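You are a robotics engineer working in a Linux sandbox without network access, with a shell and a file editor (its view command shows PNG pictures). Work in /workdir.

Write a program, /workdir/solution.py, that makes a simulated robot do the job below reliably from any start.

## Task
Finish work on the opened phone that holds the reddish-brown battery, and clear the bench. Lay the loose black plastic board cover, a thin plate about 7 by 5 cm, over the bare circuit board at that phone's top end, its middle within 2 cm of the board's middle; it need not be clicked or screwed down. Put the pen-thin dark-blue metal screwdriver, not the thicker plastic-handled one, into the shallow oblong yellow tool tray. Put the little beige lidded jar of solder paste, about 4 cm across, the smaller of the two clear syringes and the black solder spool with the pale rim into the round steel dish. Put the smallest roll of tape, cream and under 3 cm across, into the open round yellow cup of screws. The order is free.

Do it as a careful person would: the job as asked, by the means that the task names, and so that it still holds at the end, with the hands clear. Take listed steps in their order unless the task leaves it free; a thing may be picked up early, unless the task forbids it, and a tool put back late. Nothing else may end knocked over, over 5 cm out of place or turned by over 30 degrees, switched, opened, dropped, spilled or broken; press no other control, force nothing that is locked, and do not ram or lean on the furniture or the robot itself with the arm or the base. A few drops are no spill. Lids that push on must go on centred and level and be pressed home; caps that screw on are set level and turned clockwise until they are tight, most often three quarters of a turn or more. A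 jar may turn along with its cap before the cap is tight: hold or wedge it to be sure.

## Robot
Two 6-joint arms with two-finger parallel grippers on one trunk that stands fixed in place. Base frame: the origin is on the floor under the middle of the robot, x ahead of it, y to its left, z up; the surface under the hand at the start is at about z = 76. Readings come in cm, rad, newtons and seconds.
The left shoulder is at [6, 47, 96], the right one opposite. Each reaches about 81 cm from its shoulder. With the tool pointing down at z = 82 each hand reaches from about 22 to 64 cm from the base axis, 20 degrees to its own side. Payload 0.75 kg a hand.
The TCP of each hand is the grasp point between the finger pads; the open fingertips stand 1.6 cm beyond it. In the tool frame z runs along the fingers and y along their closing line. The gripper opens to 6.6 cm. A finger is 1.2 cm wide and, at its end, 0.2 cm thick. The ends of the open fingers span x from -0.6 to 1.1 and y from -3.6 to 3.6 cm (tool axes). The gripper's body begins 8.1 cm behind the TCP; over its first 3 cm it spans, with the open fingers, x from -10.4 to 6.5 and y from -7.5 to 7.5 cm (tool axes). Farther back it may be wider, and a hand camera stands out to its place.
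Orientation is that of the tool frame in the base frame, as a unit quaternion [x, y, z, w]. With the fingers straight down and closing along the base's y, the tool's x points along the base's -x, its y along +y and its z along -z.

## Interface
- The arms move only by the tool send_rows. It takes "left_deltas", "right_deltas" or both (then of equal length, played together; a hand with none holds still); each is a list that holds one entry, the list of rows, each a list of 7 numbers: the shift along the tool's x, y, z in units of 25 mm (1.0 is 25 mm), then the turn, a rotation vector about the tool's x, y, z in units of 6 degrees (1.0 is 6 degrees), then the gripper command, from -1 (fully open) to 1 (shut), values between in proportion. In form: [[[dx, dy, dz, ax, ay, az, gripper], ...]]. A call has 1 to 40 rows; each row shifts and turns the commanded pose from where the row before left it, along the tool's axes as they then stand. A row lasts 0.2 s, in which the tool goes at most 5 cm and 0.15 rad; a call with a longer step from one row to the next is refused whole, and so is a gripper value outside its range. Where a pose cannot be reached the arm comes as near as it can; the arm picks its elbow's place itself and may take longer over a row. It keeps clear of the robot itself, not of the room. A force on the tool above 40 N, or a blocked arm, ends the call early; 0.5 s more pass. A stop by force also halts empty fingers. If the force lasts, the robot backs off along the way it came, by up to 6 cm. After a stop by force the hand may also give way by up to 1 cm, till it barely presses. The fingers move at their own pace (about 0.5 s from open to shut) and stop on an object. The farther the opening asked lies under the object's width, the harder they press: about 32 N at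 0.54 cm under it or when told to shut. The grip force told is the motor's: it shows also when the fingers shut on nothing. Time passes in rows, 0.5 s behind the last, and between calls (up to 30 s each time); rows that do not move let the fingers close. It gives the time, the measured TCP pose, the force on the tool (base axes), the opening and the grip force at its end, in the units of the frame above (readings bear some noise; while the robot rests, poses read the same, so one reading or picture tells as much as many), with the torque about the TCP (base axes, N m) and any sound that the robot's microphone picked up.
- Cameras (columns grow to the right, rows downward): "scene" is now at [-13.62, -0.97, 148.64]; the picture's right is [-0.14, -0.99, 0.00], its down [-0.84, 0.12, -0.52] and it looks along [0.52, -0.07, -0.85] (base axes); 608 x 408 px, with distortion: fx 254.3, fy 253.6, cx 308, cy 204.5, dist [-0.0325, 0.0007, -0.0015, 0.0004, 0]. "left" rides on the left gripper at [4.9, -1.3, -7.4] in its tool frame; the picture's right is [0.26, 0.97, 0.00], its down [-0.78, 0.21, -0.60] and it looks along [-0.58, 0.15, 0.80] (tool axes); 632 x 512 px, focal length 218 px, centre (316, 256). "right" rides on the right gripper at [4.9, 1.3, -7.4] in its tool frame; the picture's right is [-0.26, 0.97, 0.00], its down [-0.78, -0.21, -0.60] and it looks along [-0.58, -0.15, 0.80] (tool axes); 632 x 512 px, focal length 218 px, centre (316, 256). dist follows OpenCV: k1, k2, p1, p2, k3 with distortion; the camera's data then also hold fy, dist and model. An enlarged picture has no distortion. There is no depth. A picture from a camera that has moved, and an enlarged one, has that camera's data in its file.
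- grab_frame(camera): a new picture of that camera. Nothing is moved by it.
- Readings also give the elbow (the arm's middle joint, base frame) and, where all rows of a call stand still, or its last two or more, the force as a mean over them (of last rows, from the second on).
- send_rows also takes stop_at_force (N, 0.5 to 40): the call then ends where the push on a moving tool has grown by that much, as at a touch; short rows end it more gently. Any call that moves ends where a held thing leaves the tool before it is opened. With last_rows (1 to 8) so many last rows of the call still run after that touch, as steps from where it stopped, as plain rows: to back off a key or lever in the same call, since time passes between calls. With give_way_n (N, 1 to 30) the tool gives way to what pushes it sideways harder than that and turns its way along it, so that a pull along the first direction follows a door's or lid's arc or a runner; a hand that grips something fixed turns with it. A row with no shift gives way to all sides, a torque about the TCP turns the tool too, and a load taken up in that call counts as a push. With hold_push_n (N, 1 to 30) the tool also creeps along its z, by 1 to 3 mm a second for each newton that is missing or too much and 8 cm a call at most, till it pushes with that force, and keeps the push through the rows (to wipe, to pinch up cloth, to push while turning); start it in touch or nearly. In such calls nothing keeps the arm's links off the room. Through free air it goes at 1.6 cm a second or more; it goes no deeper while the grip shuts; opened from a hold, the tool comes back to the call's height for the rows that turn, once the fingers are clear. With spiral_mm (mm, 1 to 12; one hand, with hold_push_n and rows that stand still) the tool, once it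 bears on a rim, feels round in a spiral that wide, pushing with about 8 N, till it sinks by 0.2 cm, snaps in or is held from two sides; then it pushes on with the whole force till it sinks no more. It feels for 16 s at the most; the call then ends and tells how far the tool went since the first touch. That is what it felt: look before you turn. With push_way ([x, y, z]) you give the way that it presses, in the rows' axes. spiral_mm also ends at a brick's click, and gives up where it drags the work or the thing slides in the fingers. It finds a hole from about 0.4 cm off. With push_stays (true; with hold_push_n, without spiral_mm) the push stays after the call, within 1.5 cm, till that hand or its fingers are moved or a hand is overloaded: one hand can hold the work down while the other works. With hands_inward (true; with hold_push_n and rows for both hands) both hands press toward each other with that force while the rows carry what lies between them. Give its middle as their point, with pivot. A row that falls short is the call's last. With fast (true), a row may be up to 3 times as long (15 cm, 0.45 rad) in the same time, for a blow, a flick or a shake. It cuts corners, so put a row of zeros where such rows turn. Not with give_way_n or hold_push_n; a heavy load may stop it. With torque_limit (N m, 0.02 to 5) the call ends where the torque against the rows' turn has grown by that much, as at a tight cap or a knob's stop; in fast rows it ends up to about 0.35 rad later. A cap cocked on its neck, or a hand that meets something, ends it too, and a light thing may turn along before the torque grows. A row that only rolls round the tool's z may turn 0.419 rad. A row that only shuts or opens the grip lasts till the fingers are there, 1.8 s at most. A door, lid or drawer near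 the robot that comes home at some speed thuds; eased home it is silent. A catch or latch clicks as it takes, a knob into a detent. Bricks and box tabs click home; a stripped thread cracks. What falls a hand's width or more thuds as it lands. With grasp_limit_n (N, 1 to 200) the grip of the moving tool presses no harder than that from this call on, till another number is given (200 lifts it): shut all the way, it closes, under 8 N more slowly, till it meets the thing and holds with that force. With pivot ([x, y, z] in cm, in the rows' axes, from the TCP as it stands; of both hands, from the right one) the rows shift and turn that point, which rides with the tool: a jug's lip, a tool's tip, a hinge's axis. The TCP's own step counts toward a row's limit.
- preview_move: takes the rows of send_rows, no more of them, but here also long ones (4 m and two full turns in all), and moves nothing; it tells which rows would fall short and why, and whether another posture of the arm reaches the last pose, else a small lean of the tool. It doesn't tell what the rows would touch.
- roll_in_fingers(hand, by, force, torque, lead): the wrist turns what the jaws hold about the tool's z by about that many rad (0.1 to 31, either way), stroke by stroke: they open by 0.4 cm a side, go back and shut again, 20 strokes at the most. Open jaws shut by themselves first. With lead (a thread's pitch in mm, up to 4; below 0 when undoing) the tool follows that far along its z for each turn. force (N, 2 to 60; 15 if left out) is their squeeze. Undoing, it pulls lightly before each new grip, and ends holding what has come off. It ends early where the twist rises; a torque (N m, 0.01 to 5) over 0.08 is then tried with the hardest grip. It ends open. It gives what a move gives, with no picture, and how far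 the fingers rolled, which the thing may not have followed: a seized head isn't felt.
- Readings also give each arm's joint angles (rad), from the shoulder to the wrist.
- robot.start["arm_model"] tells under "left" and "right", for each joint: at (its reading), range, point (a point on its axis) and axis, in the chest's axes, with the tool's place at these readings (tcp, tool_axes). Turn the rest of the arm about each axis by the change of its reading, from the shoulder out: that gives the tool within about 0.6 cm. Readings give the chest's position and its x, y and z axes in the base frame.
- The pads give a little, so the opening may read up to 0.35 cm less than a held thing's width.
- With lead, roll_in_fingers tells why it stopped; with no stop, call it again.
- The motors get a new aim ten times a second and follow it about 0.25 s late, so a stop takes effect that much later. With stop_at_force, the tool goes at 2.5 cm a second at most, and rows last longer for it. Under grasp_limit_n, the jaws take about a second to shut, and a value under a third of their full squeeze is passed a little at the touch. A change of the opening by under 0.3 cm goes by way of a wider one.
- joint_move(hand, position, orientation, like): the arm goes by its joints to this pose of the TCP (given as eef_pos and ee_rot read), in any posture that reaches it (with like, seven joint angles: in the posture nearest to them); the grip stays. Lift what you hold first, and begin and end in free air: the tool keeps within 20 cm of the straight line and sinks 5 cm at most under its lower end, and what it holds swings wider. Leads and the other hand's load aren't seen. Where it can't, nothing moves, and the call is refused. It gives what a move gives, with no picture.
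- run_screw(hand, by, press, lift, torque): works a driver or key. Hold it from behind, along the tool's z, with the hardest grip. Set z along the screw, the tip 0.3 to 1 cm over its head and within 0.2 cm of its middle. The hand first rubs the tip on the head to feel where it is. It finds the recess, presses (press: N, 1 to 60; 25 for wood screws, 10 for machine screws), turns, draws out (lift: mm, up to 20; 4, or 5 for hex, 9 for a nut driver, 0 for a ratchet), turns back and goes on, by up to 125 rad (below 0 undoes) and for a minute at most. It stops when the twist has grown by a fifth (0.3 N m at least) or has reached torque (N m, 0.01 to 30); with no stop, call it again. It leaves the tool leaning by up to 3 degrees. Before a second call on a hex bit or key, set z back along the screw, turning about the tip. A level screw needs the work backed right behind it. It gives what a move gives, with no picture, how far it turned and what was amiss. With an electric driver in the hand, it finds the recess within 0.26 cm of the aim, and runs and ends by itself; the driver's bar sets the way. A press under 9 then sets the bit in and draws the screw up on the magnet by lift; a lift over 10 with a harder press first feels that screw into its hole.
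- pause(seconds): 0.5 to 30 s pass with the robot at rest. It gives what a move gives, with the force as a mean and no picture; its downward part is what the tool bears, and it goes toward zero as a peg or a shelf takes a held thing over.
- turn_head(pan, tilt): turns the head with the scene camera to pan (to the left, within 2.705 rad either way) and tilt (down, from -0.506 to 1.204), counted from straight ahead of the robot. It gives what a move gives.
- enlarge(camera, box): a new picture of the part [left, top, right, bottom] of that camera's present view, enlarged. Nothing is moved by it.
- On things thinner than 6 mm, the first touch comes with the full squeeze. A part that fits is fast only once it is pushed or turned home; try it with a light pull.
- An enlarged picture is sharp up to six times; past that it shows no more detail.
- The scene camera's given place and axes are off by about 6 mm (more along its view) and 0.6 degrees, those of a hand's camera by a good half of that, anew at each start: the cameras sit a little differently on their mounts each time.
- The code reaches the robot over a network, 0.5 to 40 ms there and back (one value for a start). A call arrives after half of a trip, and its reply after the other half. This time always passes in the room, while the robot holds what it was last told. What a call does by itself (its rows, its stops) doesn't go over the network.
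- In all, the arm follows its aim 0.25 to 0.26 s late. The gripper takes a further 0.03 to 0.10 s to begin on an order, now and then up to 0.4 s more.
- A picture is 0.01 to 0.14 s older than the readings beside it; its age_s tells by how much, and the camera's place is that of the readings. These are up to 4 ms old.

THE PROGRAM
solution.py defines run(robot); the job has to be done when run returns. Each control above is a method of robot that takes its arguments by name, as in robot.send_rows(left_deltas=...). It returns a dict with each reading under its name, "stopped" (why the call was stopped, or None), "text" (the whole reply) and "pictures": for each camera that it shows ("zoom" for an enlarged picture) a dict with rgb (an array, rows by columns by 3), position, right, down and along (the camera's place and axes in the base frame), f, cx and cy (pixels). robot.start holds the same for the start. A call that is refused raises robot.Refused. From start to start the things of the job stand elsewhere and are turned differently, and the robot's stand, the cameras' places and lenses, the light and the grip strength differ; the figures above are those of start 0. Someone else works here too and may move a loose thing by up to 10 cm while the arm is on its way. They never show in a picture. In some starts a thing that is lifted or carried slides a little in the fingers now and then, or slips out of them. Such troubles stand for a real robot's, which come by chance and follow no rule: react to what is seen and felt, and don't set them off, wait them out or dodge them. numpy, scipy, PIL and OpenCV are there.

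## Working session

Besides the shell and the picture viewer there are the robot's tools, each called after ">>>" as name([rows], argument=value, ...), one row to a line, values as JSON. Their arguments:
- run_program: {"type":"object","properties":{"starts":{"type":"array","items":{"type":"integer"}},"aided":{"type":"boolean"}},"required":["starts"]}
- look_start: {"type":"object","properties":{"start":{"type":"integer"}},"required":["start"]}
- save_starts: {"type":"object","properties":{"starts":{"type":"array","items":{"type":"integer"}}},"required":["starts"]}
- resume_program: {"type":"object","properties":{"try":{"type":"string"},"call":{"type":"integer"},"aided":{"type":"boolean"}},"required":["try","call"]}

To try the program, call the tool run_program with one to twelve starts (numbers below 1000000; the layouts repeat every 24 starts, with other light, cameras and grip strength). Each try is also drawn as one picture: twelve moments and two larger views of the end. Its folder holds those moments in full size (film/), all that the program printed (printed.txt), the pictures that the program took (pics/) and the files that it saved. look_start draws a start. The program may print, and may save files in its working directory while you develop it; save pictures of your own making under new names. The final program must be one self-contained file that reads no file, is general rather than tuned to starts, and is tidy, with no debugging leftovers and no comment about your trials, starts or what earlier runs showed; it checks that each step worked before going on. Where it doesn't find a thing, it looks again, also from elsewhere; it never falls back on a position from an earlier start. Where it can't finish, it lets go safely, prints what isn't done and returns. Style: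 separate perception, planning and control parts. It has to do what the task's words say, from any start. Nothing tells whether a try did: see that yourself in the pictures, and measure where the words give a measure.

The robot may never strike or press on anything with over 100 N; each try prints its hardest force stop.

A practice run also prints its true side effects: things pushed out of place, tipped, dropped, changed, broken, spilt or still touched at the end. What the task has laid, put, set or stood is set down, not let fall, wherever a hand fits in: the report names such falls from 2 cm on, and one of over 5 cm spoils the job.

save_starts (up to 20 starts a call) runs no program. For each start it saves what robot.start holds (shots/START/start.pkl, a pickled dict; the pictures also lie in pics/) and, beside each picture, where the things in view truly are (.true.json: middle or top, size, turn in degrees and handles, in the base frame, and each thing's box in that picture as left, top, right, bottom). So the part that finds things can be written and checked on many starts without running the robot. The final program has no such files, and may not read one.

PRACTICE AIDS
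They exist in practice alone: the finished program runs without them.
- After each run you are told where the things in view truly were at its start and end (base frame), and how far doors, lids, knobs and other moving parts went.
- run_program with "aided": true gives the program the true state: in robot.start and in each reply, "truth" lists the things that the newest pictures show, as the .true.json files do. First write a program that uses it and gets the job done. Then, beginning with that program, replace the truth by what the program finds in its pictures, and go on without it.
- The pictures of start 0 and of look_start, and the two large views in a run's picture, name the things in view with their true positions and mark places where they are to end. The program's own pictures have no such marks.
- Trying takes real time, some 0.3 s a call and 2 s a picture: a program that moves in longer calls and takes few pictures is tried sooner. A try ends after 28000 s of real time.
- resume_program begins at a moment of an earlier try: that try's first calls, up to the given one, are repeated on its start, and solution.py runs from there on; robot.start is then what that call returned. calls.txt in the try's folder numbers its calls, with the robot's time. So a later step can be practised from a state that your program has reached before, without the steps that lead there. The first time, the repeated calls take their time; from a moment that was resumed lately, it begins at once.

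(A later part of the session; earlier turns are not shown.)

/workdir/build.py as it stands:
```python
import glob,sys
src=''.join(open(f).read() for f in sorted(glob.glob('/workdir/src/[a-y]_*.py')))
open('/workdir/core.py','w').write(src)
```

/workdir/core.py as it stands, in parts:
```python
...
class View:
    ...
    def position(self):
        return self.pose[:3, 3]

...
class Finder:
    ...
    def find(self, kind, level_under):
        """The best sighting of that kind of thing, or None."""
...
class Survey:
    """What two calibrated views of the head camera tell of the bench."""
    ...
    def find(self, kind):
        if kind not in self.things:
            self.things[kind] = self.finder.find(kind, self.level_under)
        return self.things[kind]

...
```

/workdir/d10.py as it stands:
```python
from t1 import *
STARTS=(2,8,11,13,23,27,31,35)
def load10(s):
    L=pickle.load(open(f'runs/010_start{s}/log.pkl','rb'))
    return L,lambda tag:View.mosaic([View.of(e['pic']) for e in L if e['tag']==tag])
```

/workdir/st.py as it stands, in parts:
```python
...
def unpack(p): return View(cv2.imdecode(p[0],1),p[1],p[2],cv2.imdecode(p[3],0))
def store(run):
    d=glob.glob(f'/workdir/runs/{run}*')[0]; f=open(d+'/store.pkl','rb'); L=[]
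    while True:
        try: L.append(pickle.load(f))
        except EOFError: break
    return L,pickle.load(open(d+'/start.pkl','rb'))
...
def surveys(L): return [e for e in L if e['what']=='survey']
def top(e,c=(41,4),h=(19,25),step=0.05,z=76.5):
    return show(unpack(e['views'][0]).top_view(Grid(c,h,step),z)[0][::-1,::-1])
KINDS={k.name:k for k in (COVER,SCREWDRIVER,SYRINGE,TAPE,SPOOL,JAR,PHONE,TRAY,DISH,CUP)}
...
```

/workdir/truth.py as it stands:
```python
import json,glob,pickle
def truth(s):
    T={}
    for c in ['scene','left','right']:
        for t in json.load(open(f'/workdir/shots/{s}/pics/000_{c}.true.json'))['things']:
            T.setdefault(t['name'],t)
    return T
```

```bash
cd /workdir; cat fr.py; cat solution.py; cat t19.py t16.py; ls runs/011_start0 runs/012_start0
```

```text
from dev import *
from PIL import Image, ImageDraw
np.set_printoptions(precision=3,suppress=True,linewidth=160)
im=np.full((4*200,6*200,3),255,np.uint8)
row=0
for run in ('007_start2','007_start4'):
    M,out=pickle.load(open(f'runs/{run}/fr.pkl','rb'))
    for h in ('right','left'):
        K=Kin(M[h]); E=[];DQ=[];FE=[];T=[];Q=[]
        for hh,q0,p,R,r in out:
            if hh!=h: continue
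            q=joints(r,h); x,Rr,J=K.fk(q,True)
            pm=np.array(r[h+'_eef_pos']); Rm=Rot.from_quat(r[h+'_ee_rot']).as_matrix()
            FE.append(np.r_[x-pm,np.degrees(Rot.from_matrix(Rr@Rm.T).as_rotvec())])
            qm=K.ik(pm,Rm,q)
            qc=K.ik(p,R,q); E.append(qc-qm); DQ.append(q-q0); Q.append(q)
            J[:3]/=100; T.append(J.T@np.r_[r[h+'_ft_force'],r[h+'_wrist_torque']])
        E,DQ,FE,T=map(np.array,(E,DQ,FE,T))
        print(run,h,'fk err mean',FE.mean(0),'std',FE.std(0))
        print('  +',np.array([np.median(E[DQ[:,j]>0.01,j]) for j in range(6)]),np.array([np.std(E[DQ[:,j]>0.01,j]) for j in range(6)]))
        print('  -',np.array([np.median(E[DQ[:,j]<-0.01,j]) for j in range(6)]),np.array([np.std(E[DQ[:,j]<-0.01,j]) for j in range(6)]))
        F=[np.polyfit(E[:,j],T[:,j],1) for j in range(6)]
        print('  K',np.array([f[0] for f in F]),'off',np.array([f[1] for f in F]),'res',np.array([np.std(T[:,j]-np.polyval(F[j],E[:,j])) for j in range(6)]))
        for j in range(6):
            o=np.array([j*200+100,row*200+100]); cv2.line(im,o-[95,0],o+[95,0],(200,200,200)); cv2.line(im,o-[0,95],o+[0,95],(200,200,200))
            for a,b in zip(DQ[:,j],E[:,j]): cv2.circle(im,(o+[np.clip(a*1000,-95,95),-b*2500]).astype(int),2,(0,0,255),-1)
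        row+=1
cv2.imwrite('v/a.png',im)
import sys
sys.path.insert(0,'/workdir')
import harness, pickle, numpy as np
def entry(C,robot):
    rng=np.random.default_rng(1); data=[]
    arms=[C.Arm(robot,h) for h in C.HANDS]
    def park(arm):
        j=arm.model.inverse(np.array([arm.pose,C.park_pose(arm)]))[0]; arm.follow(arm.model.forward(np.linspace(*j,30))[0],3.0,learn=False)
    for a in arms: park(a)
    def P(p,tilt,toward,xh):
        return C.pose_of(p,C.turn(np.radians(tilt)*C.heading(np.radians(toward-90)))@C.turn(np.radians(xh-180)*C.UP)@C.DOWN)
    poses={'left':[P((29,6,90),0,0,90),P((38,4,90),20,-30,144)],'right':[P((28,-10,90),10,100,-20),P((50,-6,91),30,45,-140),P((40,-12,91),0,0,-143)]}
    for arm in arms:
        for k,T in enumerate(poses[arm.name]):
            j=arm.model.inverse(np.array([arm.pose,T]))[0]; arm.follow(arm.model.forward(np.linspace(*j,30))[0],3.0,learn=False)
            q0=j[1]; cmd=arm.model.inverse(arm.command)[0]; way=np.sign(rng.normal(size=6))
            def rec(tag,n): data.append(dict(hand=arm.name,k=k,tag=tag,rows=n,t=arm.reply['t'],cmd=cmd.copy(),q=arm.model.inverse(arm.read_pose)[0],j=np.array(arm.reading('joint angles'))[arm.model.real],F=arm.reading('ft_force'),M=arm.reading('wrist_torque')))
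            rec('start',0)
            for i in range(36):
                flip=(rng.random(6)<0.25)|((cmd-q0)*way>[0.02,0.035,0.03,0.02,0.02,0.02]); way=np.where(flip,-way,way)
                step=way*rng.choice([0.002,0.005,0.012,0.025],6)*np.where(flip,[1,2,1.5,1,1,1],1)*(rng.random(6)<0.8)
                n=int(rng.choice([1,3,6])); new=cmd+step
                T2=arm.model.forward(np.linspace(cmd,new,n+1)[1:])[0]; cmd=new; arm.send(T2); rec('move',n)
                if i%4==0:
                    arm.reply=robot.pause(seconds=0.7); rec('pause',0)
                if i%12==0:
                    arm.reply=robot.pause(seconds=3); rec('pause',0)
        park(arm)
    pickle.dump(data,open('fric.pkl','wb'))
def run(robot):
    harness.run(robot,entry)
from t16 import *
def explain(pl,arm,T,gap,space,lowest):
    P=carry(T,finger_points(gap)); d=space.distance(P); i=d.argmin()
    q,sp=arm.model.inverse(T[None]); C,R=arm.model.balls(q); a=(pl.space.distance(C)-R)[0]; H=carry(T,HAND_BALLS[:,:3]); h=pl.space.distance(H)-HAND_BALLS[:,3]
    return 'finger %.2f at %s low %.2f | arm %.1f #%d hand %.1f #%d play %.2f spare %.1f q %s'%(d.min(),P[i].round(1),P[:,2].min()-lowest,a.min(),a.argmin(),h.min(),h.argmin(),arm.model.play(q)[0],sp[0],q[0].round(2))
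if __name__=='__main__':
  for s in map(int,sys.argv[1:]):
    b,P=setup(s); sv=Survey(*[View(*v) for v in b]); rb=Rb(); rb.start=pickle.load(open(f'runs/010_start{s}/start.pkl','rb'))
    arms=[Arm(rb,h) for h in HANDS]
    pl=Planner(sv,P); print('start',s); placed=[]
    for k,d in STEPS:
        th,tg=sv.find(k),sv.find(d); t=time.time(); con=[o for o in placed if tg.outside(o.position)<0]
        try: arm,pick,put=pl.transfer(arms,th,tg,con)
        except Trouble as e: print(e); continue
        placed.append(Thing(k,put.thing[:3,3],np.arctan2(put.thing[1,0],put.thing[0,0])))
        print(k.name,arm.name,'cost %.2f (%.2f %.2f) %.1fs'%(pl.info,pick.cost,put.cost,time.time()-t))
        print('    pick',describe(pick.tool)); print('      ',explain(pl,arm,pick.tool,GRIPS[k].opening,near_space(th.position,th.level,pl.obstacles(th)),th.level))
        _,_,sp,lv=pl.resting_places(k,tg,con)
        print('    put',describe(put.tool),(put.thing[:3,3]-tg.position).round(1)); print('      ',explain(pl,arm,put.tool,GRIPS[k].release,sp,lv))
from d10 import *
from truth import truth
class Rb: pass
def setup(s):
    try: return pickle.load(open(f'v/set{s}.pkl','rb'))
    except FileNotFoundError: pass
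    L,V=load10(s); pairs=[(V(a+'0'),V(a+'1')) for a in ('bench','room1','room0','room2')]
    e=calibrate_head(pairs); b,*room=[[v.nudged(e) for v in p] for p in pairs]
    P=without_strays(np.concatenate([room_points(*p) for p in room]),1.0,40)
    out=([(v.rgb,v.lens,v.pose,v.free) for v in b],P); pickle.dump(out,open(f'v/set{s}.pkl','wb')); return out
def describe(T):
    z=T[:3,2]; return '%s tilt %d toward %d, x-heading %d'%(T[:3,3].round(1),np.degrees(np.arccos(-z[2])),np.degrees(np.arctan2(z[1],z[0])),np.degrees(np.arctan2(T[1,0],T[0,0])))
if __name__=='__main__':
  for s in map(int,sys.argv[1:]):
    b,P=setup(s); sv=Survey(*[View(*v) for v in b]); rb=Rb(); rb.start=pickle.load(open(f'runs/010_start{s}/start.pkl','rb'))
    arms=[Arm(rb,h) for h in HANDS]
    for a in arms:
        q=np.array(a.reading('joint angles'))[a.model.real]; q2,sp=a.model.inverse(a.read_pose); assert np.abs(q-q2).max()<0.005,(q,q2); assert pose_gap(a.model.forward(q2)[0],a.read_pose)[0]<0.02
    t=time.time(); pl=Planner(sv,P); print('start',s,time.time()-t); placed=[]
    for k,d in STEPS:
        th,tg=sv.find(k),sv.find(d); t=time.time()
        try: arm,pick,put=pl.transfer(arms,th,tg,[o for o in placed if tg.outside(o.position)<0])
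        except Trouble as e: print(e); continue
        placed.append(Thing(k,put.thing[:3,3],np.arctan2(put.thing[1,0],put.thing[0,0])))
        print(k.name,arm.name,'cost %.2f (%.2f %.2f) %.1fs'%(pl.info,pick.cost,put.cost,time.time()-t)); print('    pick',describe(pick.tool),'| put',describe(put.tool),(put.thing[:3,3]-tg.position).round(1))
        try: pl.free_way(arm,park_pose(arm),shifted(pick.tool,5*UP)); pl.free_way(arm,shifted(put.tool,5*UP),park_pose(arm))
        except Trouble as e: print(e)
runs/011_start0:
calls.txt
film
film.png
log.txt
pics
printed.txt
solution.py
start.pkl
store.pkl

runs/012_start0:
calls.txt
film
film.png
fric.pkl
log.txt
pics
printed.txt
solution.py
start.pkl
store.pkl
```

View /workdir/start0/pics/000_scene.png

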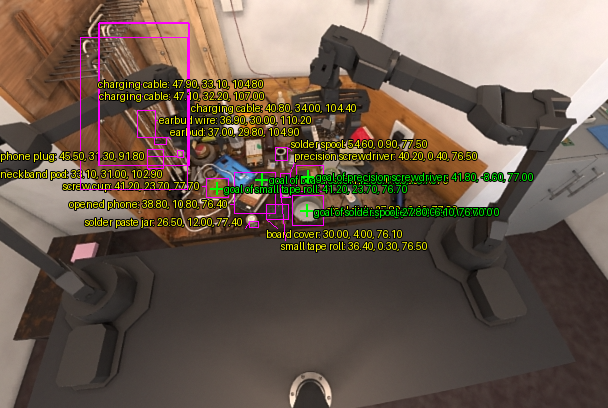

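```bash
cd /workdir && cat > /tmp/a.py <<'E'
import sys; sys.path.insert(0,'/workdir')
from st import *
L,s=store('011_start0'); S=surveys(L); print(len(S))
cv2.imwrite('v/a.png',top(S[0],step=0.04))
E
python3 /tmp/a.py; cat t1.py | head -20; cat truth.py; head -c 2500 runs/011_start0/printed.txt; sed -n 1,40p runs/011_start0/calls.txt | cut -c1-150
```

```text
7
import build, pickle, time, sys
from core import *
np.set_printoptions(precision=3,suppress=True,linewidth=160)
def load(s):
    L=pickle.load(open(f'runs/009_start{s}/log.pkl','rb'))
    return L,lambda tag:View.mosaic([View.of(e['pic']) for e in L if e['tag']==tag])
def cmap(h,hi,lo=0):
    im=cv2.applyColorMap(np.clip((np.nan_to_num(h)-lo)/(hi-lo)*255,0,255).astype(np.uint8),cv2.COLORMAP_TURBO); im[np.isnan(h)]=0; return im[::-1,::-1]
if __name__=='__main__':
  for s in (0,3,7,15):
    L,V=load(s); a,b=V('bench0'),V('bench1'); t=time.time()
    g=Grid((43.5,0),(21.5,30),0.06)
    m,(a2,b2)=calibrate_head(a,b,g); print(s,m[:3],np.degrees(m[3:]),time.time()-t,a2.position-b2.position)
    base=a2.position-b2.position; g=Grid((43.5,0),(21.5,30),0.06,np.arctan2(base[1],base[0])-np.pi/2)
    h=stereo_heights(a2,b2,g,22); print(time.time()-t, np.isnan(h).mean())
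    cv2.imwrite(f'v/h{s}.png',cmap(h,4,-0.5))
import json,glob,pickle
def truth(s):
    T={}
    for c in ['scene','left','right']:
        for t in json.load(open(f'/workdir/shots/{s}/pics/000_{c}.true.json'))['things']:
            T.setdefault(t['name'],t)
    return T
the right hand's view does not match the bench
the left hand's view does not match the bench
1 4.5 s joint_move
2 8.9 s send_rows
3 9.7 s joint_move
4 14.0 s send_rows
5 15.6 s turn_head
6 15.7 s grab_frame
7 15.7 s enlarge
8 15.7 s enlarge
9 15.7 s enlarge
10 15.8 s enlarge
11 17.5 s turn_head
12 17.5 s grab_frame
13 17.5 s enlarge
14 17.6 s enlarge
15 17.6 s enlarge
16 17.6 s enlarge
17 19.4 s turn_head
18 19.4 s grab_frame
19 19.5 s enlarge
20 19.5 s enlarge
21 19.5 s enlarge
22 19.5 s enlarge
23 21.6 s turn_head
24 21.6 s grab_frame
25 21.7 s enlarge
26 21.7 s enlarge
27 21.8 s enlarge
28 21.8 s enlarge
29 23.8 s turn_head
30 23.8 s grab_frame
31 23.8 s enlarge
32 23.9 s enlarge
33 23.9 s enlarge
34 23.9 s enlarge
35 40.4 s send_rows
36 45.1 s send_rows
37 45.1 s grab_frame
38 47.4 s send_rows
39 48.1 s send_rows
40 48.9 s send_rows
```

View /workdir/v/a.png

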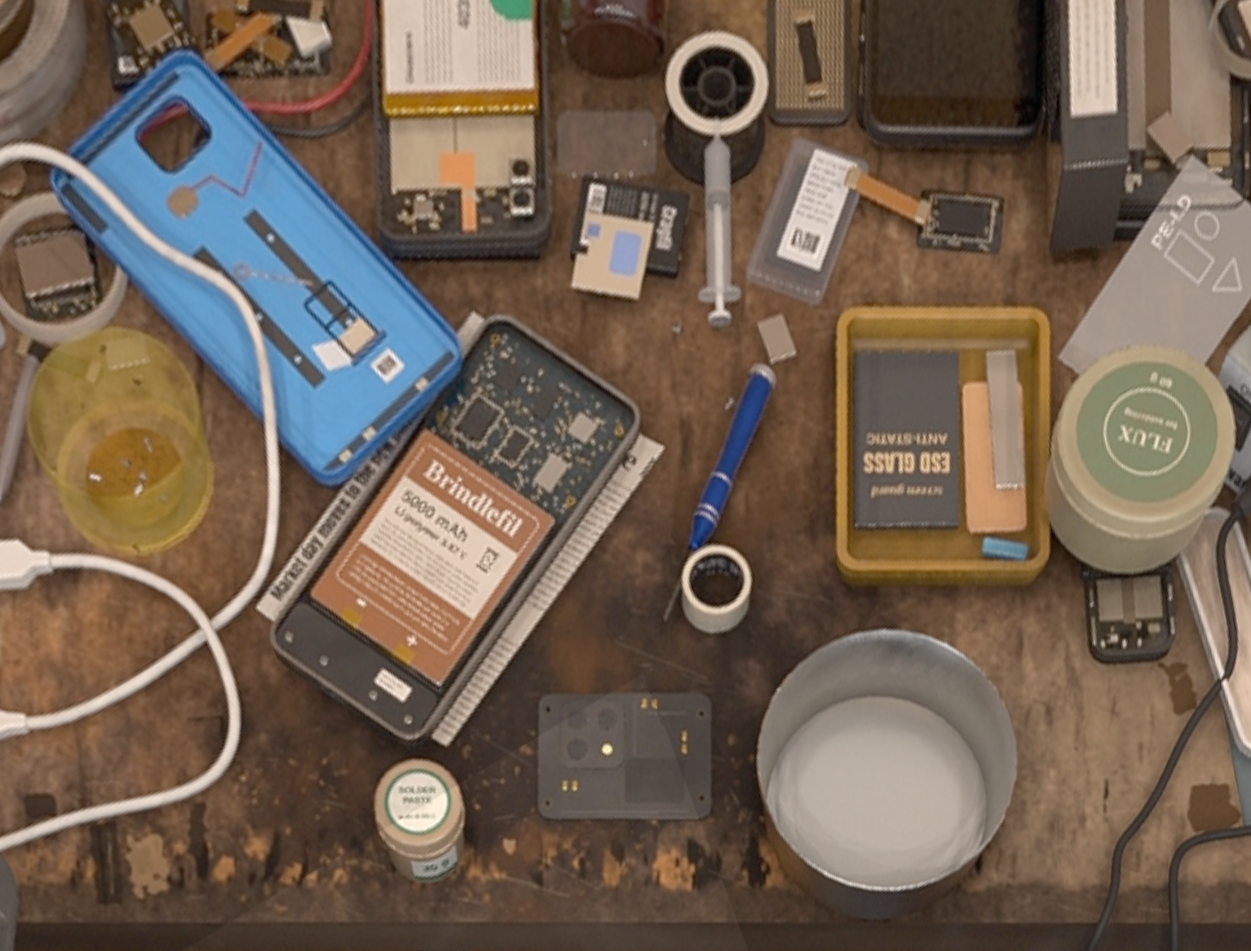

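```bash
cd /workdir && grep -E "found|SURVEY|PLAN|confirm" runs/011_start0/log.txt | cut -c1-230; cat > /tmp/a.py <<'E'
import sys; sys.path.insert(0,'/workdir')
from st import *
L,s=store('011_start0'); S=surveys(L)
sv=Survey(*[unpack(v) for v in S[-1]['views']])
for k in KINDS.values():
    t=sv.find(k); print(k.name,[(x.position.round(1).tolist(),round(float(x.score),2)) for x in sv.finder.info])
cv2.imwrite('v/a.png',top(S[-1],step=0.05))
E
python3 /tmp/a.py
```

```text
[34 24] SURVEY 1 gain [0.82 0.8  0.78] 1.3s
[34 24]   found steel dish [27.78 -6.06 76.  ] yaw 0.0 pitch 0.0 sc 0.73 [0.73]
[34 24]   found screw cup [41.18 23.62 76.  ] yaw 0.0 pitch 0.0 sc 0.27 [0.27, 0.17]
[34 24]   found board cover [29.97  4.03 76.  ] yaw 90.0 pitch 0.0 sc 0.58 [0.58, 0.12]
[34 24]   found opened phone [38.79 10.76 76.  ] yaw 325.2 pitch 0.0 sc 0.56 [0.56, 0.37]
[34 24]   found tool tray [41.73 -8.55 76.  ] yaw -0.3 pitch 0.0 sc 0.56 [0.56]
[34 24] PLAN board cover left costs 0.54 0.93 pick [29.97  3.45 77.37] tilt 10.0->89 xh 90.0 put [42.65  7.38 78.27] tilt 10.0->55 xh 55.2 [ 4.19 -2.91  0.9 ] 1.1s
[37 45]   confirm board cover [29.98  4.05 76.  ] yaw 90.0 pitch 0.0 sc 0.59 | from board cover [29.97  4.03 76.  ] yaw 90.0 pitch 0.0 sc 0.58 [(37, [30.0, 4.0, 76.1], -90.0, 0)] 0.0s
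[46 59]   confirm opened phone [38.74 10.81 76.  ] yaw 324.9 pitch 0.0 sc 0.22 | from opened phone [38.79 10.76 76.  ] yaw 325.2 pitch 0.0 sc 0.56 [(46, [38.8, 10.8, 76.4], -125.0, 0)] 0.1s
[71 81] SURVEY 2 gain [0.79 0.78 0.76] 1.2s
[71 81]   found steel dish [27.78 -6.06 76.  ] yaw 0.0 pitch 0.0 sc 0.75 [0.75]
[71 81]   found screw cup [41.18 23.62 76.  ] yaw 0.0 pitch 0.0 sc 0.26 [0.26, 0.17]
[71 81]   found screwdriver [40.48  0.28 76.5 ] yaw 337.9 pitch 0.0 sc 0.62 [0.62, 0.49, 0.38]
[71 81]   found tool tray [41.73 -8.55 76.  ] yaw -0.3 pitch 0.0 sc 0.57 [0.57]
[71 81] PLAN screwdriver right costs 0.49 0.17 pick [42.12 -0.61 77.7 ] tilt 10.0->67 xh 157.9 put [43.21 -7.44 78.61] tilt 0.0->0 xh -143.3 [0.   0.   1.39] 4.7s
[74 100]   confirm screwdriver [40.4   0.37 76.5 ] yaw 337.6 pitch 0.0 sc 0.65 | from screwdriver [40.48  0.28 76.5 ] yaw 337.9 pitch 0.0 sc 0.62 [(74, [40.2, 0.4, 76.5], 68.0, 1)] 0.1s
[87 118]   confirm tool tray [41.67 -8.58 76.  ] yaw -0.3 pitch 0.0 sc 0.31 | from tool tray [41.73 -8.55 76.  ] yaw -0.3 pitch 0.0 sc 0.57 [(87, [41.8, -8.6, 76.7], -90.0, 0)] 0.1s
[113 142] SURVEY 3 gain [0.79 0.78 0.76] 1.7s
[113 142]   found steel dish [27.78 -6.04 76.  ] yaw 0.0 pitch 0.0 sc 0.75 [0.75]
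[113 142]   found screw cup [41.2  23.62 76.  ] yaw 0.0 pitch 0.0 sc 0.27 [0.27, 0.17]
[113 142]   found small tape roll [36.14 -0.14 76.  ] yaw 0.0 pitch 0.0 sc 0.88 [0.88, 0.2, 0.17, 0.24, 0.18]
[113 142]   found tool tray [41.71 -8.55 76.  ] yaw -0.3 pitch 0.0 sc 0.56 [0.56]
[113 142] PLAN small tape roll left costs 0.48 3.49 pick [35.97 -0.02 78.03] tilt 27.0->-35 xh 144.0 put [41.31 23.54 79.68] tilt 27.0->24 xh -156.0 [0.3  0.   1.65] 5.9s
[116 159]   confirm small tape roll [36.14 -0.13 76.  ] yaw 0.0 pitch 0.0 sc 0.87 | from small tape roll [36.14 -0.14 76.  ] yaw 0.0 pitch 0.0 sc 0.88 [(116, [36.2, -0.2, 76.5], -86.0, 0)] 0.0s
[122 171]   confirm screw cup [41.18 23.76 76.  ] yaw 0.0 pitch 0.0 sc 0.29 | from screw cup [41.2  23.62 76.  ] yaw 0.0 pitch 0.0 sc 0.27 [(122, [41.2, 23.7, 77.7], -90.0, 0)] 0.0s
[147 195] SURVEY 4 gain [0.79 0.78 0.76] 1.3s
[147 195]   found steel dish [27.78 -6.06 76.  ] yaw 0.0 pitch 0.0 sc 0.75 [0.75]
[147 195]   found screw cup [41.1  23.49 76.  ] yaw 0.0 pitch 0.0 sc 0.31 [0.31, 0.14]
[147 195]   found small syringe [49.97  0.32 77.46] yaw 2.3 pitch 18.3 sc 0.67 [0.67, 0.34, 0.34, 0.46, 0.32]
[147 195]   found tool tray [41.73 -8.55 76.  ] yaw -0.3 pitch 0.0 sc 0.55 [0.55]
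[147 195] PLAN small syringe right costs 0.54 0.52 pick [49.48 -0.12 78.5 ] tilt 26.9->51 xh 2.3 put [27.33 -3.98 77.87] tilt 0.0->0 xh 11.5 [-0.3   2.1   0.65] 5.6s
[150 220]   confirm small syringe [50.18  0.32 77.46] yaw 1.8 pitch 18.3 sc 0.11 | from small syringe [49.97  0.32 77.46] yaw 2.3 pitch 18.3 sc 0.67 [(150, [50.8, 0.3, 77.5], -88.0, 19)] 0.0s
[164 238]   confirm steel dish [27.78 -6.06 76.  ] yaw 0.0 pitch 0.0 sc 0.24 | from steel dish [27.78 -6.06 76.  ] yaw 0.0 pitch 0.0 sc 0.75 [(164, [27.8, -6.1, 77.8], -167.0, 0)] 0.0s
[192 263] SURVEY 5 gain [0.79 0.76 0.76] 1.2s
[192 263]   found steel dish [27.78 -5.98 76.  ] yaw 0.0 pitch 0.0 sc 0.73 [0.73]
[192 263]   found screw cup [41.08 23.49 76.  ] yaw 0.0 pitch 0.0 sc 0.30 [0.3, 0.14]
[192 263]   found solder spool [55.01  0.38 76.  ] yaw 0.0 pitch 0.0 sc 0.83 [0.83]
[192 263]   found tool tray [41.71 -8.56 76.  ] yaw -0.3 pitch 0.0 sc 0.58 [0.58]
[192 263] PLAN solder spool right costs 0.92 1.95 pick [54.77  0.21 79.02] tilt 39.0->36 xh -144.0 put [29.34 -6.71 79.17] tilt 39.0->-35 xh 144.0 [ 1.8  -0.9   0.15] 2.2s
[195 276]   confirm solder spool [55.    0.33 76.  ] yaw 0.0 pitch 0.0 sc 0.86 | from solder spool [55.01  0.38 76.  ] yaw 0.0 pitch 0.0 sc 0.83 [(195, [54.7, 0.8, 77.5], -90.0, 0)] 0.0s
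[221 306] SURVEY 6 gain [0.81 0.78 0.78] 1.3s
[221 306]   found steel dish [27.78 -5.96 76.  ] yaw 0.0 pitch 0.0 sc 0.72 [0.72]
[221 306]   found screw cup [41.1  23.49 76.  ] yaw 0.0 pitch 0.0 sc 0.30 [0.3, 0.14]
[221 306]   found solder paste jar [26.44 12.06 76.  ] yaw 0.0 pitch 0.0 sc 0.64 [0.64]
[221 306]   found tool tray [41.71 -8.55 76.  ] yaw -0.3 pitch 0.0 sc 0.57 [0.57]
[221 306] PLAN solder paste jar left costs 0.31 0.22 pick [26.44 12.06 79.41] tilt 20.0->-108 xh 72.0 put [26.58 -7.17 79.56] tilt 20.0->-96 xh 84.0 [-1.2  -1.2   0.15] 4.1s
[224 319]   confirm solder paste jar [26.47 12.01 76.  ] yaw 0.0 pitch 0.0 sc 0.72 | from solder paste jar [26.44 12.06 76.  ] yaw 0.0 pitch 0.0 sc 0.64 [(224, [26.5, 12.0, 77.4], -90.0, 0)] 0.0s
[233 332]   confirm steel dish [27.81 -5.96 76.  ] yaw 0.0 pitch 0.0 sc 0.46 | from steel dish [27.78 -5.96 76.  ] yaw 0.0 pitch 0.0 sc 0.72 [(233, [27.8, -6.0, 77.8], -167.0, 0)] 0.0s
[262 356] SURVEY 7 gain [0.81 0.78 0.78] 1.0s
board cover [([43.4, 8.0, 76.0], 0.53)]
screwdriver [([41.7, -8.5, 77.4], 0.53), ([44.5, -6.4, 77.4], 0.4), ([43.4, 12.4, 77.4], 0.34), ([41.3, 14.6, 77.5], 0.35), ([52.6, 23.9, 79.0], 0.32)]
small syringe [([48.4, 29.8, 76.5], 0.32), ([50.3, 31.4, 77.0], 0.29), ([50.3, -17.4, 77.8], 0.23), ([41.3, -17.6, 83.8], 0.11), ([46.9, -15.0, 77.8], 0.15)]
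small tape roll [([41.8, 23.6, 76.3], 0.78), ([34.6, 22.1, 76.0], 0.25), ([49.7, 4.1, 76.0], 0.2), ([51.9, 27.7, 76.7], 0.31), ([33.8, 19.0, 76.5], 0.17)]
solder spool [([31.6, 8.6, 76.0], 0.07), ([48.8, -14.5, 77.4], 0.11), ([49.7, -15.2, 77.4], 0.07), ([40.3, 4.6, 76.0], 0.07), ([39.4, 6.6, 76.4], 0.08)]
solder paste jar [([38.5, -20.9, 83.8], 0.13), ([58.9, 9.0, 77.8], 0.1), ([44.6, -14.9, 76.7], 0.05), ([25.0, -8.5, 76.2], 0.04), ([36.9, 12.7, 76.8], 0.13)]
opened phone [([38.8, 10.8, 76.0], 0.57), ([36.2, 12.6, 76.0], 0.37)]
tool tray [([41.7, -8.5, 76.0], 0.57)]
steel dish [([41.7, -8.5, 76.0], 0.57)]
screw cup [([41.7, -8.5, 76.0], 0.57)]
```

View /workdir/v/a.png

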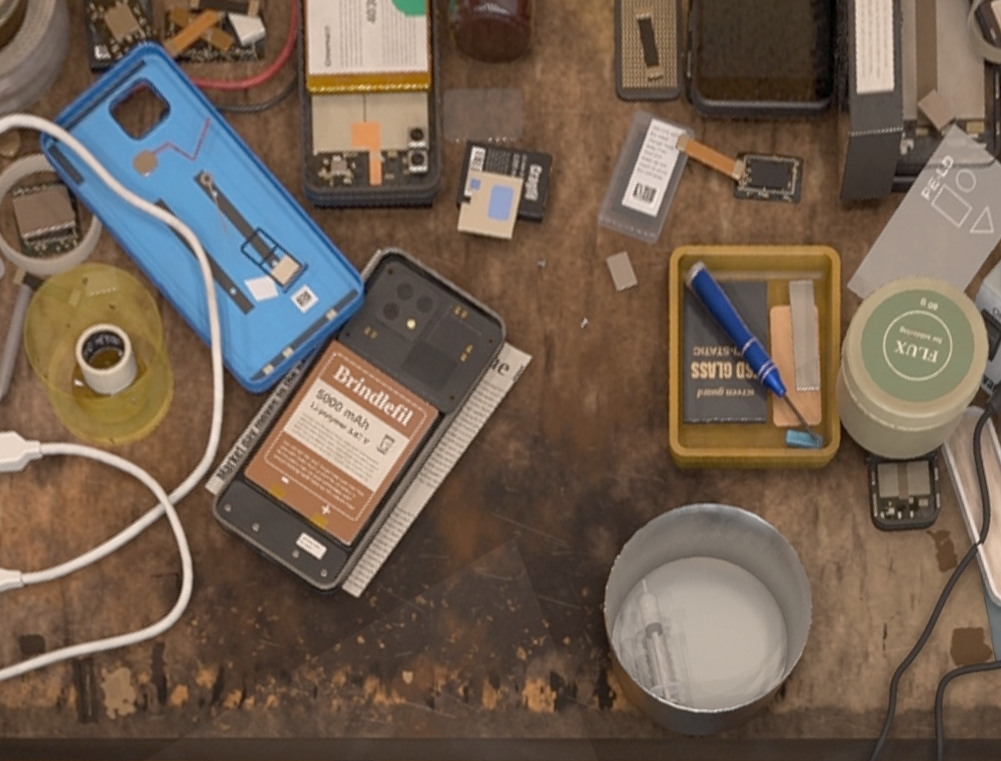

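```bash
cd /workdir && grep -nE "grip|look" runs/011_start0/log.txt | cut -c1-200 | sed -n 3,32p; sed -n '/^\[4[0-9] /p' runs/011_start0/log.txt | grep move | cut -c1-200
```

```text
13:[35 40]   grip left (6.5,) -> 6.58 0.1 [  2.5   26.05 103.85] tilt 5.1->-115 xh 87.0 F [-1.1, -3.9, -0.3]
15:[37 45]   look left  (503, 306, 363) err [-0.39 -0.03 -0.19] [-3.9  3.4  5.6] at [30.01  4.14 81.27] tilt 11.8->98 xh 90.6 0.7s
21:[42 50]   look left  (366, 250, 197) err [-0.38  0.04 -0.13] [-3.8  3.4  5.8] at [29.98  3.61 78.76] tilt 10.3->90 xh 90.4 0.4s
23:[44 54]   grip left (0, 12) -> 5.0 9.4 [29.83  3.4  77.55] tilt 9.6->90 xh 89.8 F [-2.2, 4.8, 7.5]
25:[46 59]   look left  (229, 179, 152) err [-0.25  0.07 -0.3 ] [-4.8  2.9  5.1] at [42.61  7.4  82.08] tilt 9.3->48 xh 54.9 0.7s
28:[48 60]   look left  (248, 194, 165) err [-0.28  0.04 -0.3 ] [-4.8  2.8  5. ] at [42.62  7.3  82.37] tilt 9.5->53 xh 54.8 0.5s
34:[54 66]   look left  (166, 121, 106) err [-0.27  0.09 -0.32] [-4.8  2.8  5.3] at [42.68  7.33 79.05] tilt 10.0->54 xh 55.6 0.4s
36:[56 68]   grip left (5.55,) -> 5.62 0.1 [42.57  7.31 78.37] tilt 9.5->57 xh 54.9 F [-11.4, 16.1, 2.0]
38:[58 70]   look left  (303, 239, 197) err [-0.29  0.06 -0.27] [-4.8  2.8  4.9] at [42.47  7.26 83.22] tilt 9.2->58 xh 54.5 0.7s
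46:[72 95]   grip right (2.4,) -> 2.41 0.1 [  3.04 -26.34 103.96] tilt 0.3->112 xh -82.5 F [-1.5, 1.1, -2.0]
48:[74 100]   look right  (422, 225, 265) err [ 0.24 -0.37 -0.19] [-1.4  0.7 -2.1] at [42.22 -1.15 81.51] tilt 7.6->68 xh 155.6 0.8s
54:[79 106]   look right  (258, 121, 148) err [ 0.2  -0.33 -0.23] [-1.3  0.8 -2. ] at [41.99 -0.56 79.12] tilt 9.7->67 xh 157.5 0.4s
60:[85 112]   grip right (0, 15) -> 0.75 19.8 [41.94 -0.69 77.6 ] tilt 9.5->69 xh 157.6 F [7.0, 8.4, 0.7]
62:[87 118]   look right  (227, 137, 139) err [ 0.18 -0.32 -0.17] [-1.3  0.  -2.2] at [42.45 -8.04 82.66] tilt 2.5->-118 xh -143.7 0.6s
66:[90 121]   look right  (254, 130, 134) err [ 0.17 -0.35 -0.19] [-1.1  0.1 -2.2] at [43.24 -7.4  84.16] tilt 0.3->-74 xh -143.1 0.5s
72:[96 128]   look right  (145, 56, 65) err [ 0.16 -0.32 -0.15] [-1.4  0.1 -2.3] at [43.24 -7.4  79.16] tilt 0.6->-56 xh -143.6 0.3s
74:[98 130]   grip right (1.4500000000000002,) -> 1.43 0.0 [43.09 -7.63 78.33] tilt 1.0->-105 xh -143.4 F [-13.0, -12.2, 2.9]
76:[100 132]   look right  (252, 137, 142) err [ 0.16 -0.31 -0.19] [-1.2  0.2 -2.2] at [42.89 -7.9  83.  ] tilt 1.3->-120 xh -143.2 0.7s
84:[114 154]   grip left (4.16,) -> 4.18 0.0 [  3.15  26.51 104.92] tilt 2.6->-90 xh 82.6 F [-0.2, 2.4, -2.4]
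86:[116 159]   look left  (398, 280, 302) err [ 0.23  0.59 -0.09] [-4.4  3.9  5.9] at [36.51  0.5  83.38] tilt 25.9->-36 xh 145.1 0.6s
89:[118 161]   look left  (226, 166, 159) err [ 0.3   0.69 -0.06] [-4.4  4.1  6.1] at [36.13  0.08 79.54] tilt 26.6->-35 xh 144.7 0.5s
91:[120 166]   grip left (0, 10) -> 2.64 9.2 [35.91  0.05 77.95] tilt 27.1->-35 xh 143.8 F [-1.0, 1.5, 6.9]
93:[122 171]   look left  (306, 263, 219) err [-0.68  0.91 -0.66] [-4.6  2.3  6.6] at [40.04 23.83 82.32] tilt 28.3->24 xh -155.9 0.6s
96:[124 173]   look left  (331, 279, 250) err [-0.69  0.81 -0.64] [-4.8  2.2  6.4] at [41.11 23.36 83.83] tilt 27.0->23 xh -156.7 0.5s
102:[130 179]   look left  (212, 178, 137) err [-0.69  0.94 -0.59] [-4.5  2.1  6.8] at [41.26 23.77 80.22] tilt 27.4->26 xh -156.4 0.4s
104:[132 182]   grip left (3.21,) -> 3.23 0.0 [41.31 23.52 79.53] tilt 27.3->23 xh -155.9 F [-4.4, 4.5, 6.9]
106:[134 184]   look left  (375, 304, 256) err [-0.66  0.77 -0.64] [-4.8  2.3  6.3] at [41.2  23.32 84.37] tilt 26.5->22 xh -156.4 0.6s
114:[148 213]   grip right (2.45,) -> 2.43 0.0 [  3.08 -26.58 104.7 ] tilt 1.8->102 xh -82.6 F [-1.4, 2.8, 1.3]
116:[150 220]   look right  (332, 238, 188) err [ 0.1  -0.28 -0.3 ] [-0.4  1.3 -1.8] at [49.5  -0.07 83.65] tilt 26.6->53 xh 2.3 0.7s
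122:[155 225]   look right  (231, 184, 142) err [ 0.11 -0.29 -0.33] [-0.4  1.4 -1.7] at [49.63 -0.19 79.72] tilt 26.6->50 xh 2.1 0.4s
[40 49]   move left [29.98  3.47 78.87] tilt 10.0->90 xh 90.0 off [-0.07  0.13 -0.18] [ 0.4  0.1 -0. ] F [-5.8, 11.2, -2.4] gap 6.58
[41 50]   move left [29.98  3.47 78.87] tilt 10.0->90 xh 90.0 off [-0.02  0.07 -0.16] [0.2 0.  0.1] F [5.4, -11.5, -3.5] gap 6.58
[43 52]   move left [29.98  3.47 77.37] tilt 10.0->90 xh 90.0 off [-0.08 -0.04  0.22] [-0.3 -0.1  0. ] F [1.0, -2.4, 4.4] gap 6.58
[45 59]   move left [42.61  7.32 82.36] tilt 9.6->55 xh 55.1 off [-0.13  0.05 -0.11] [ 0.1 -0.   0.3] F [-14.7, 18.9, 0.9] gap 5.0
[47 60]   move left [42.61  7.32 82.36] tilt 9.6->55 xh 55.1 off [0.04 0.01 0.02] [-0.3 -0.1 -0.2] F [-15.3, 21.9, 1.2] gap 5.0
[49 63]   move left [42.61  7.32 79.05] tilt 9.6->55 xh 55.1 off [-0.22  0.03 -0.16] [0.1 0.2 0.2] F [3.0, -4.0, 5.3] gap 5.0
```

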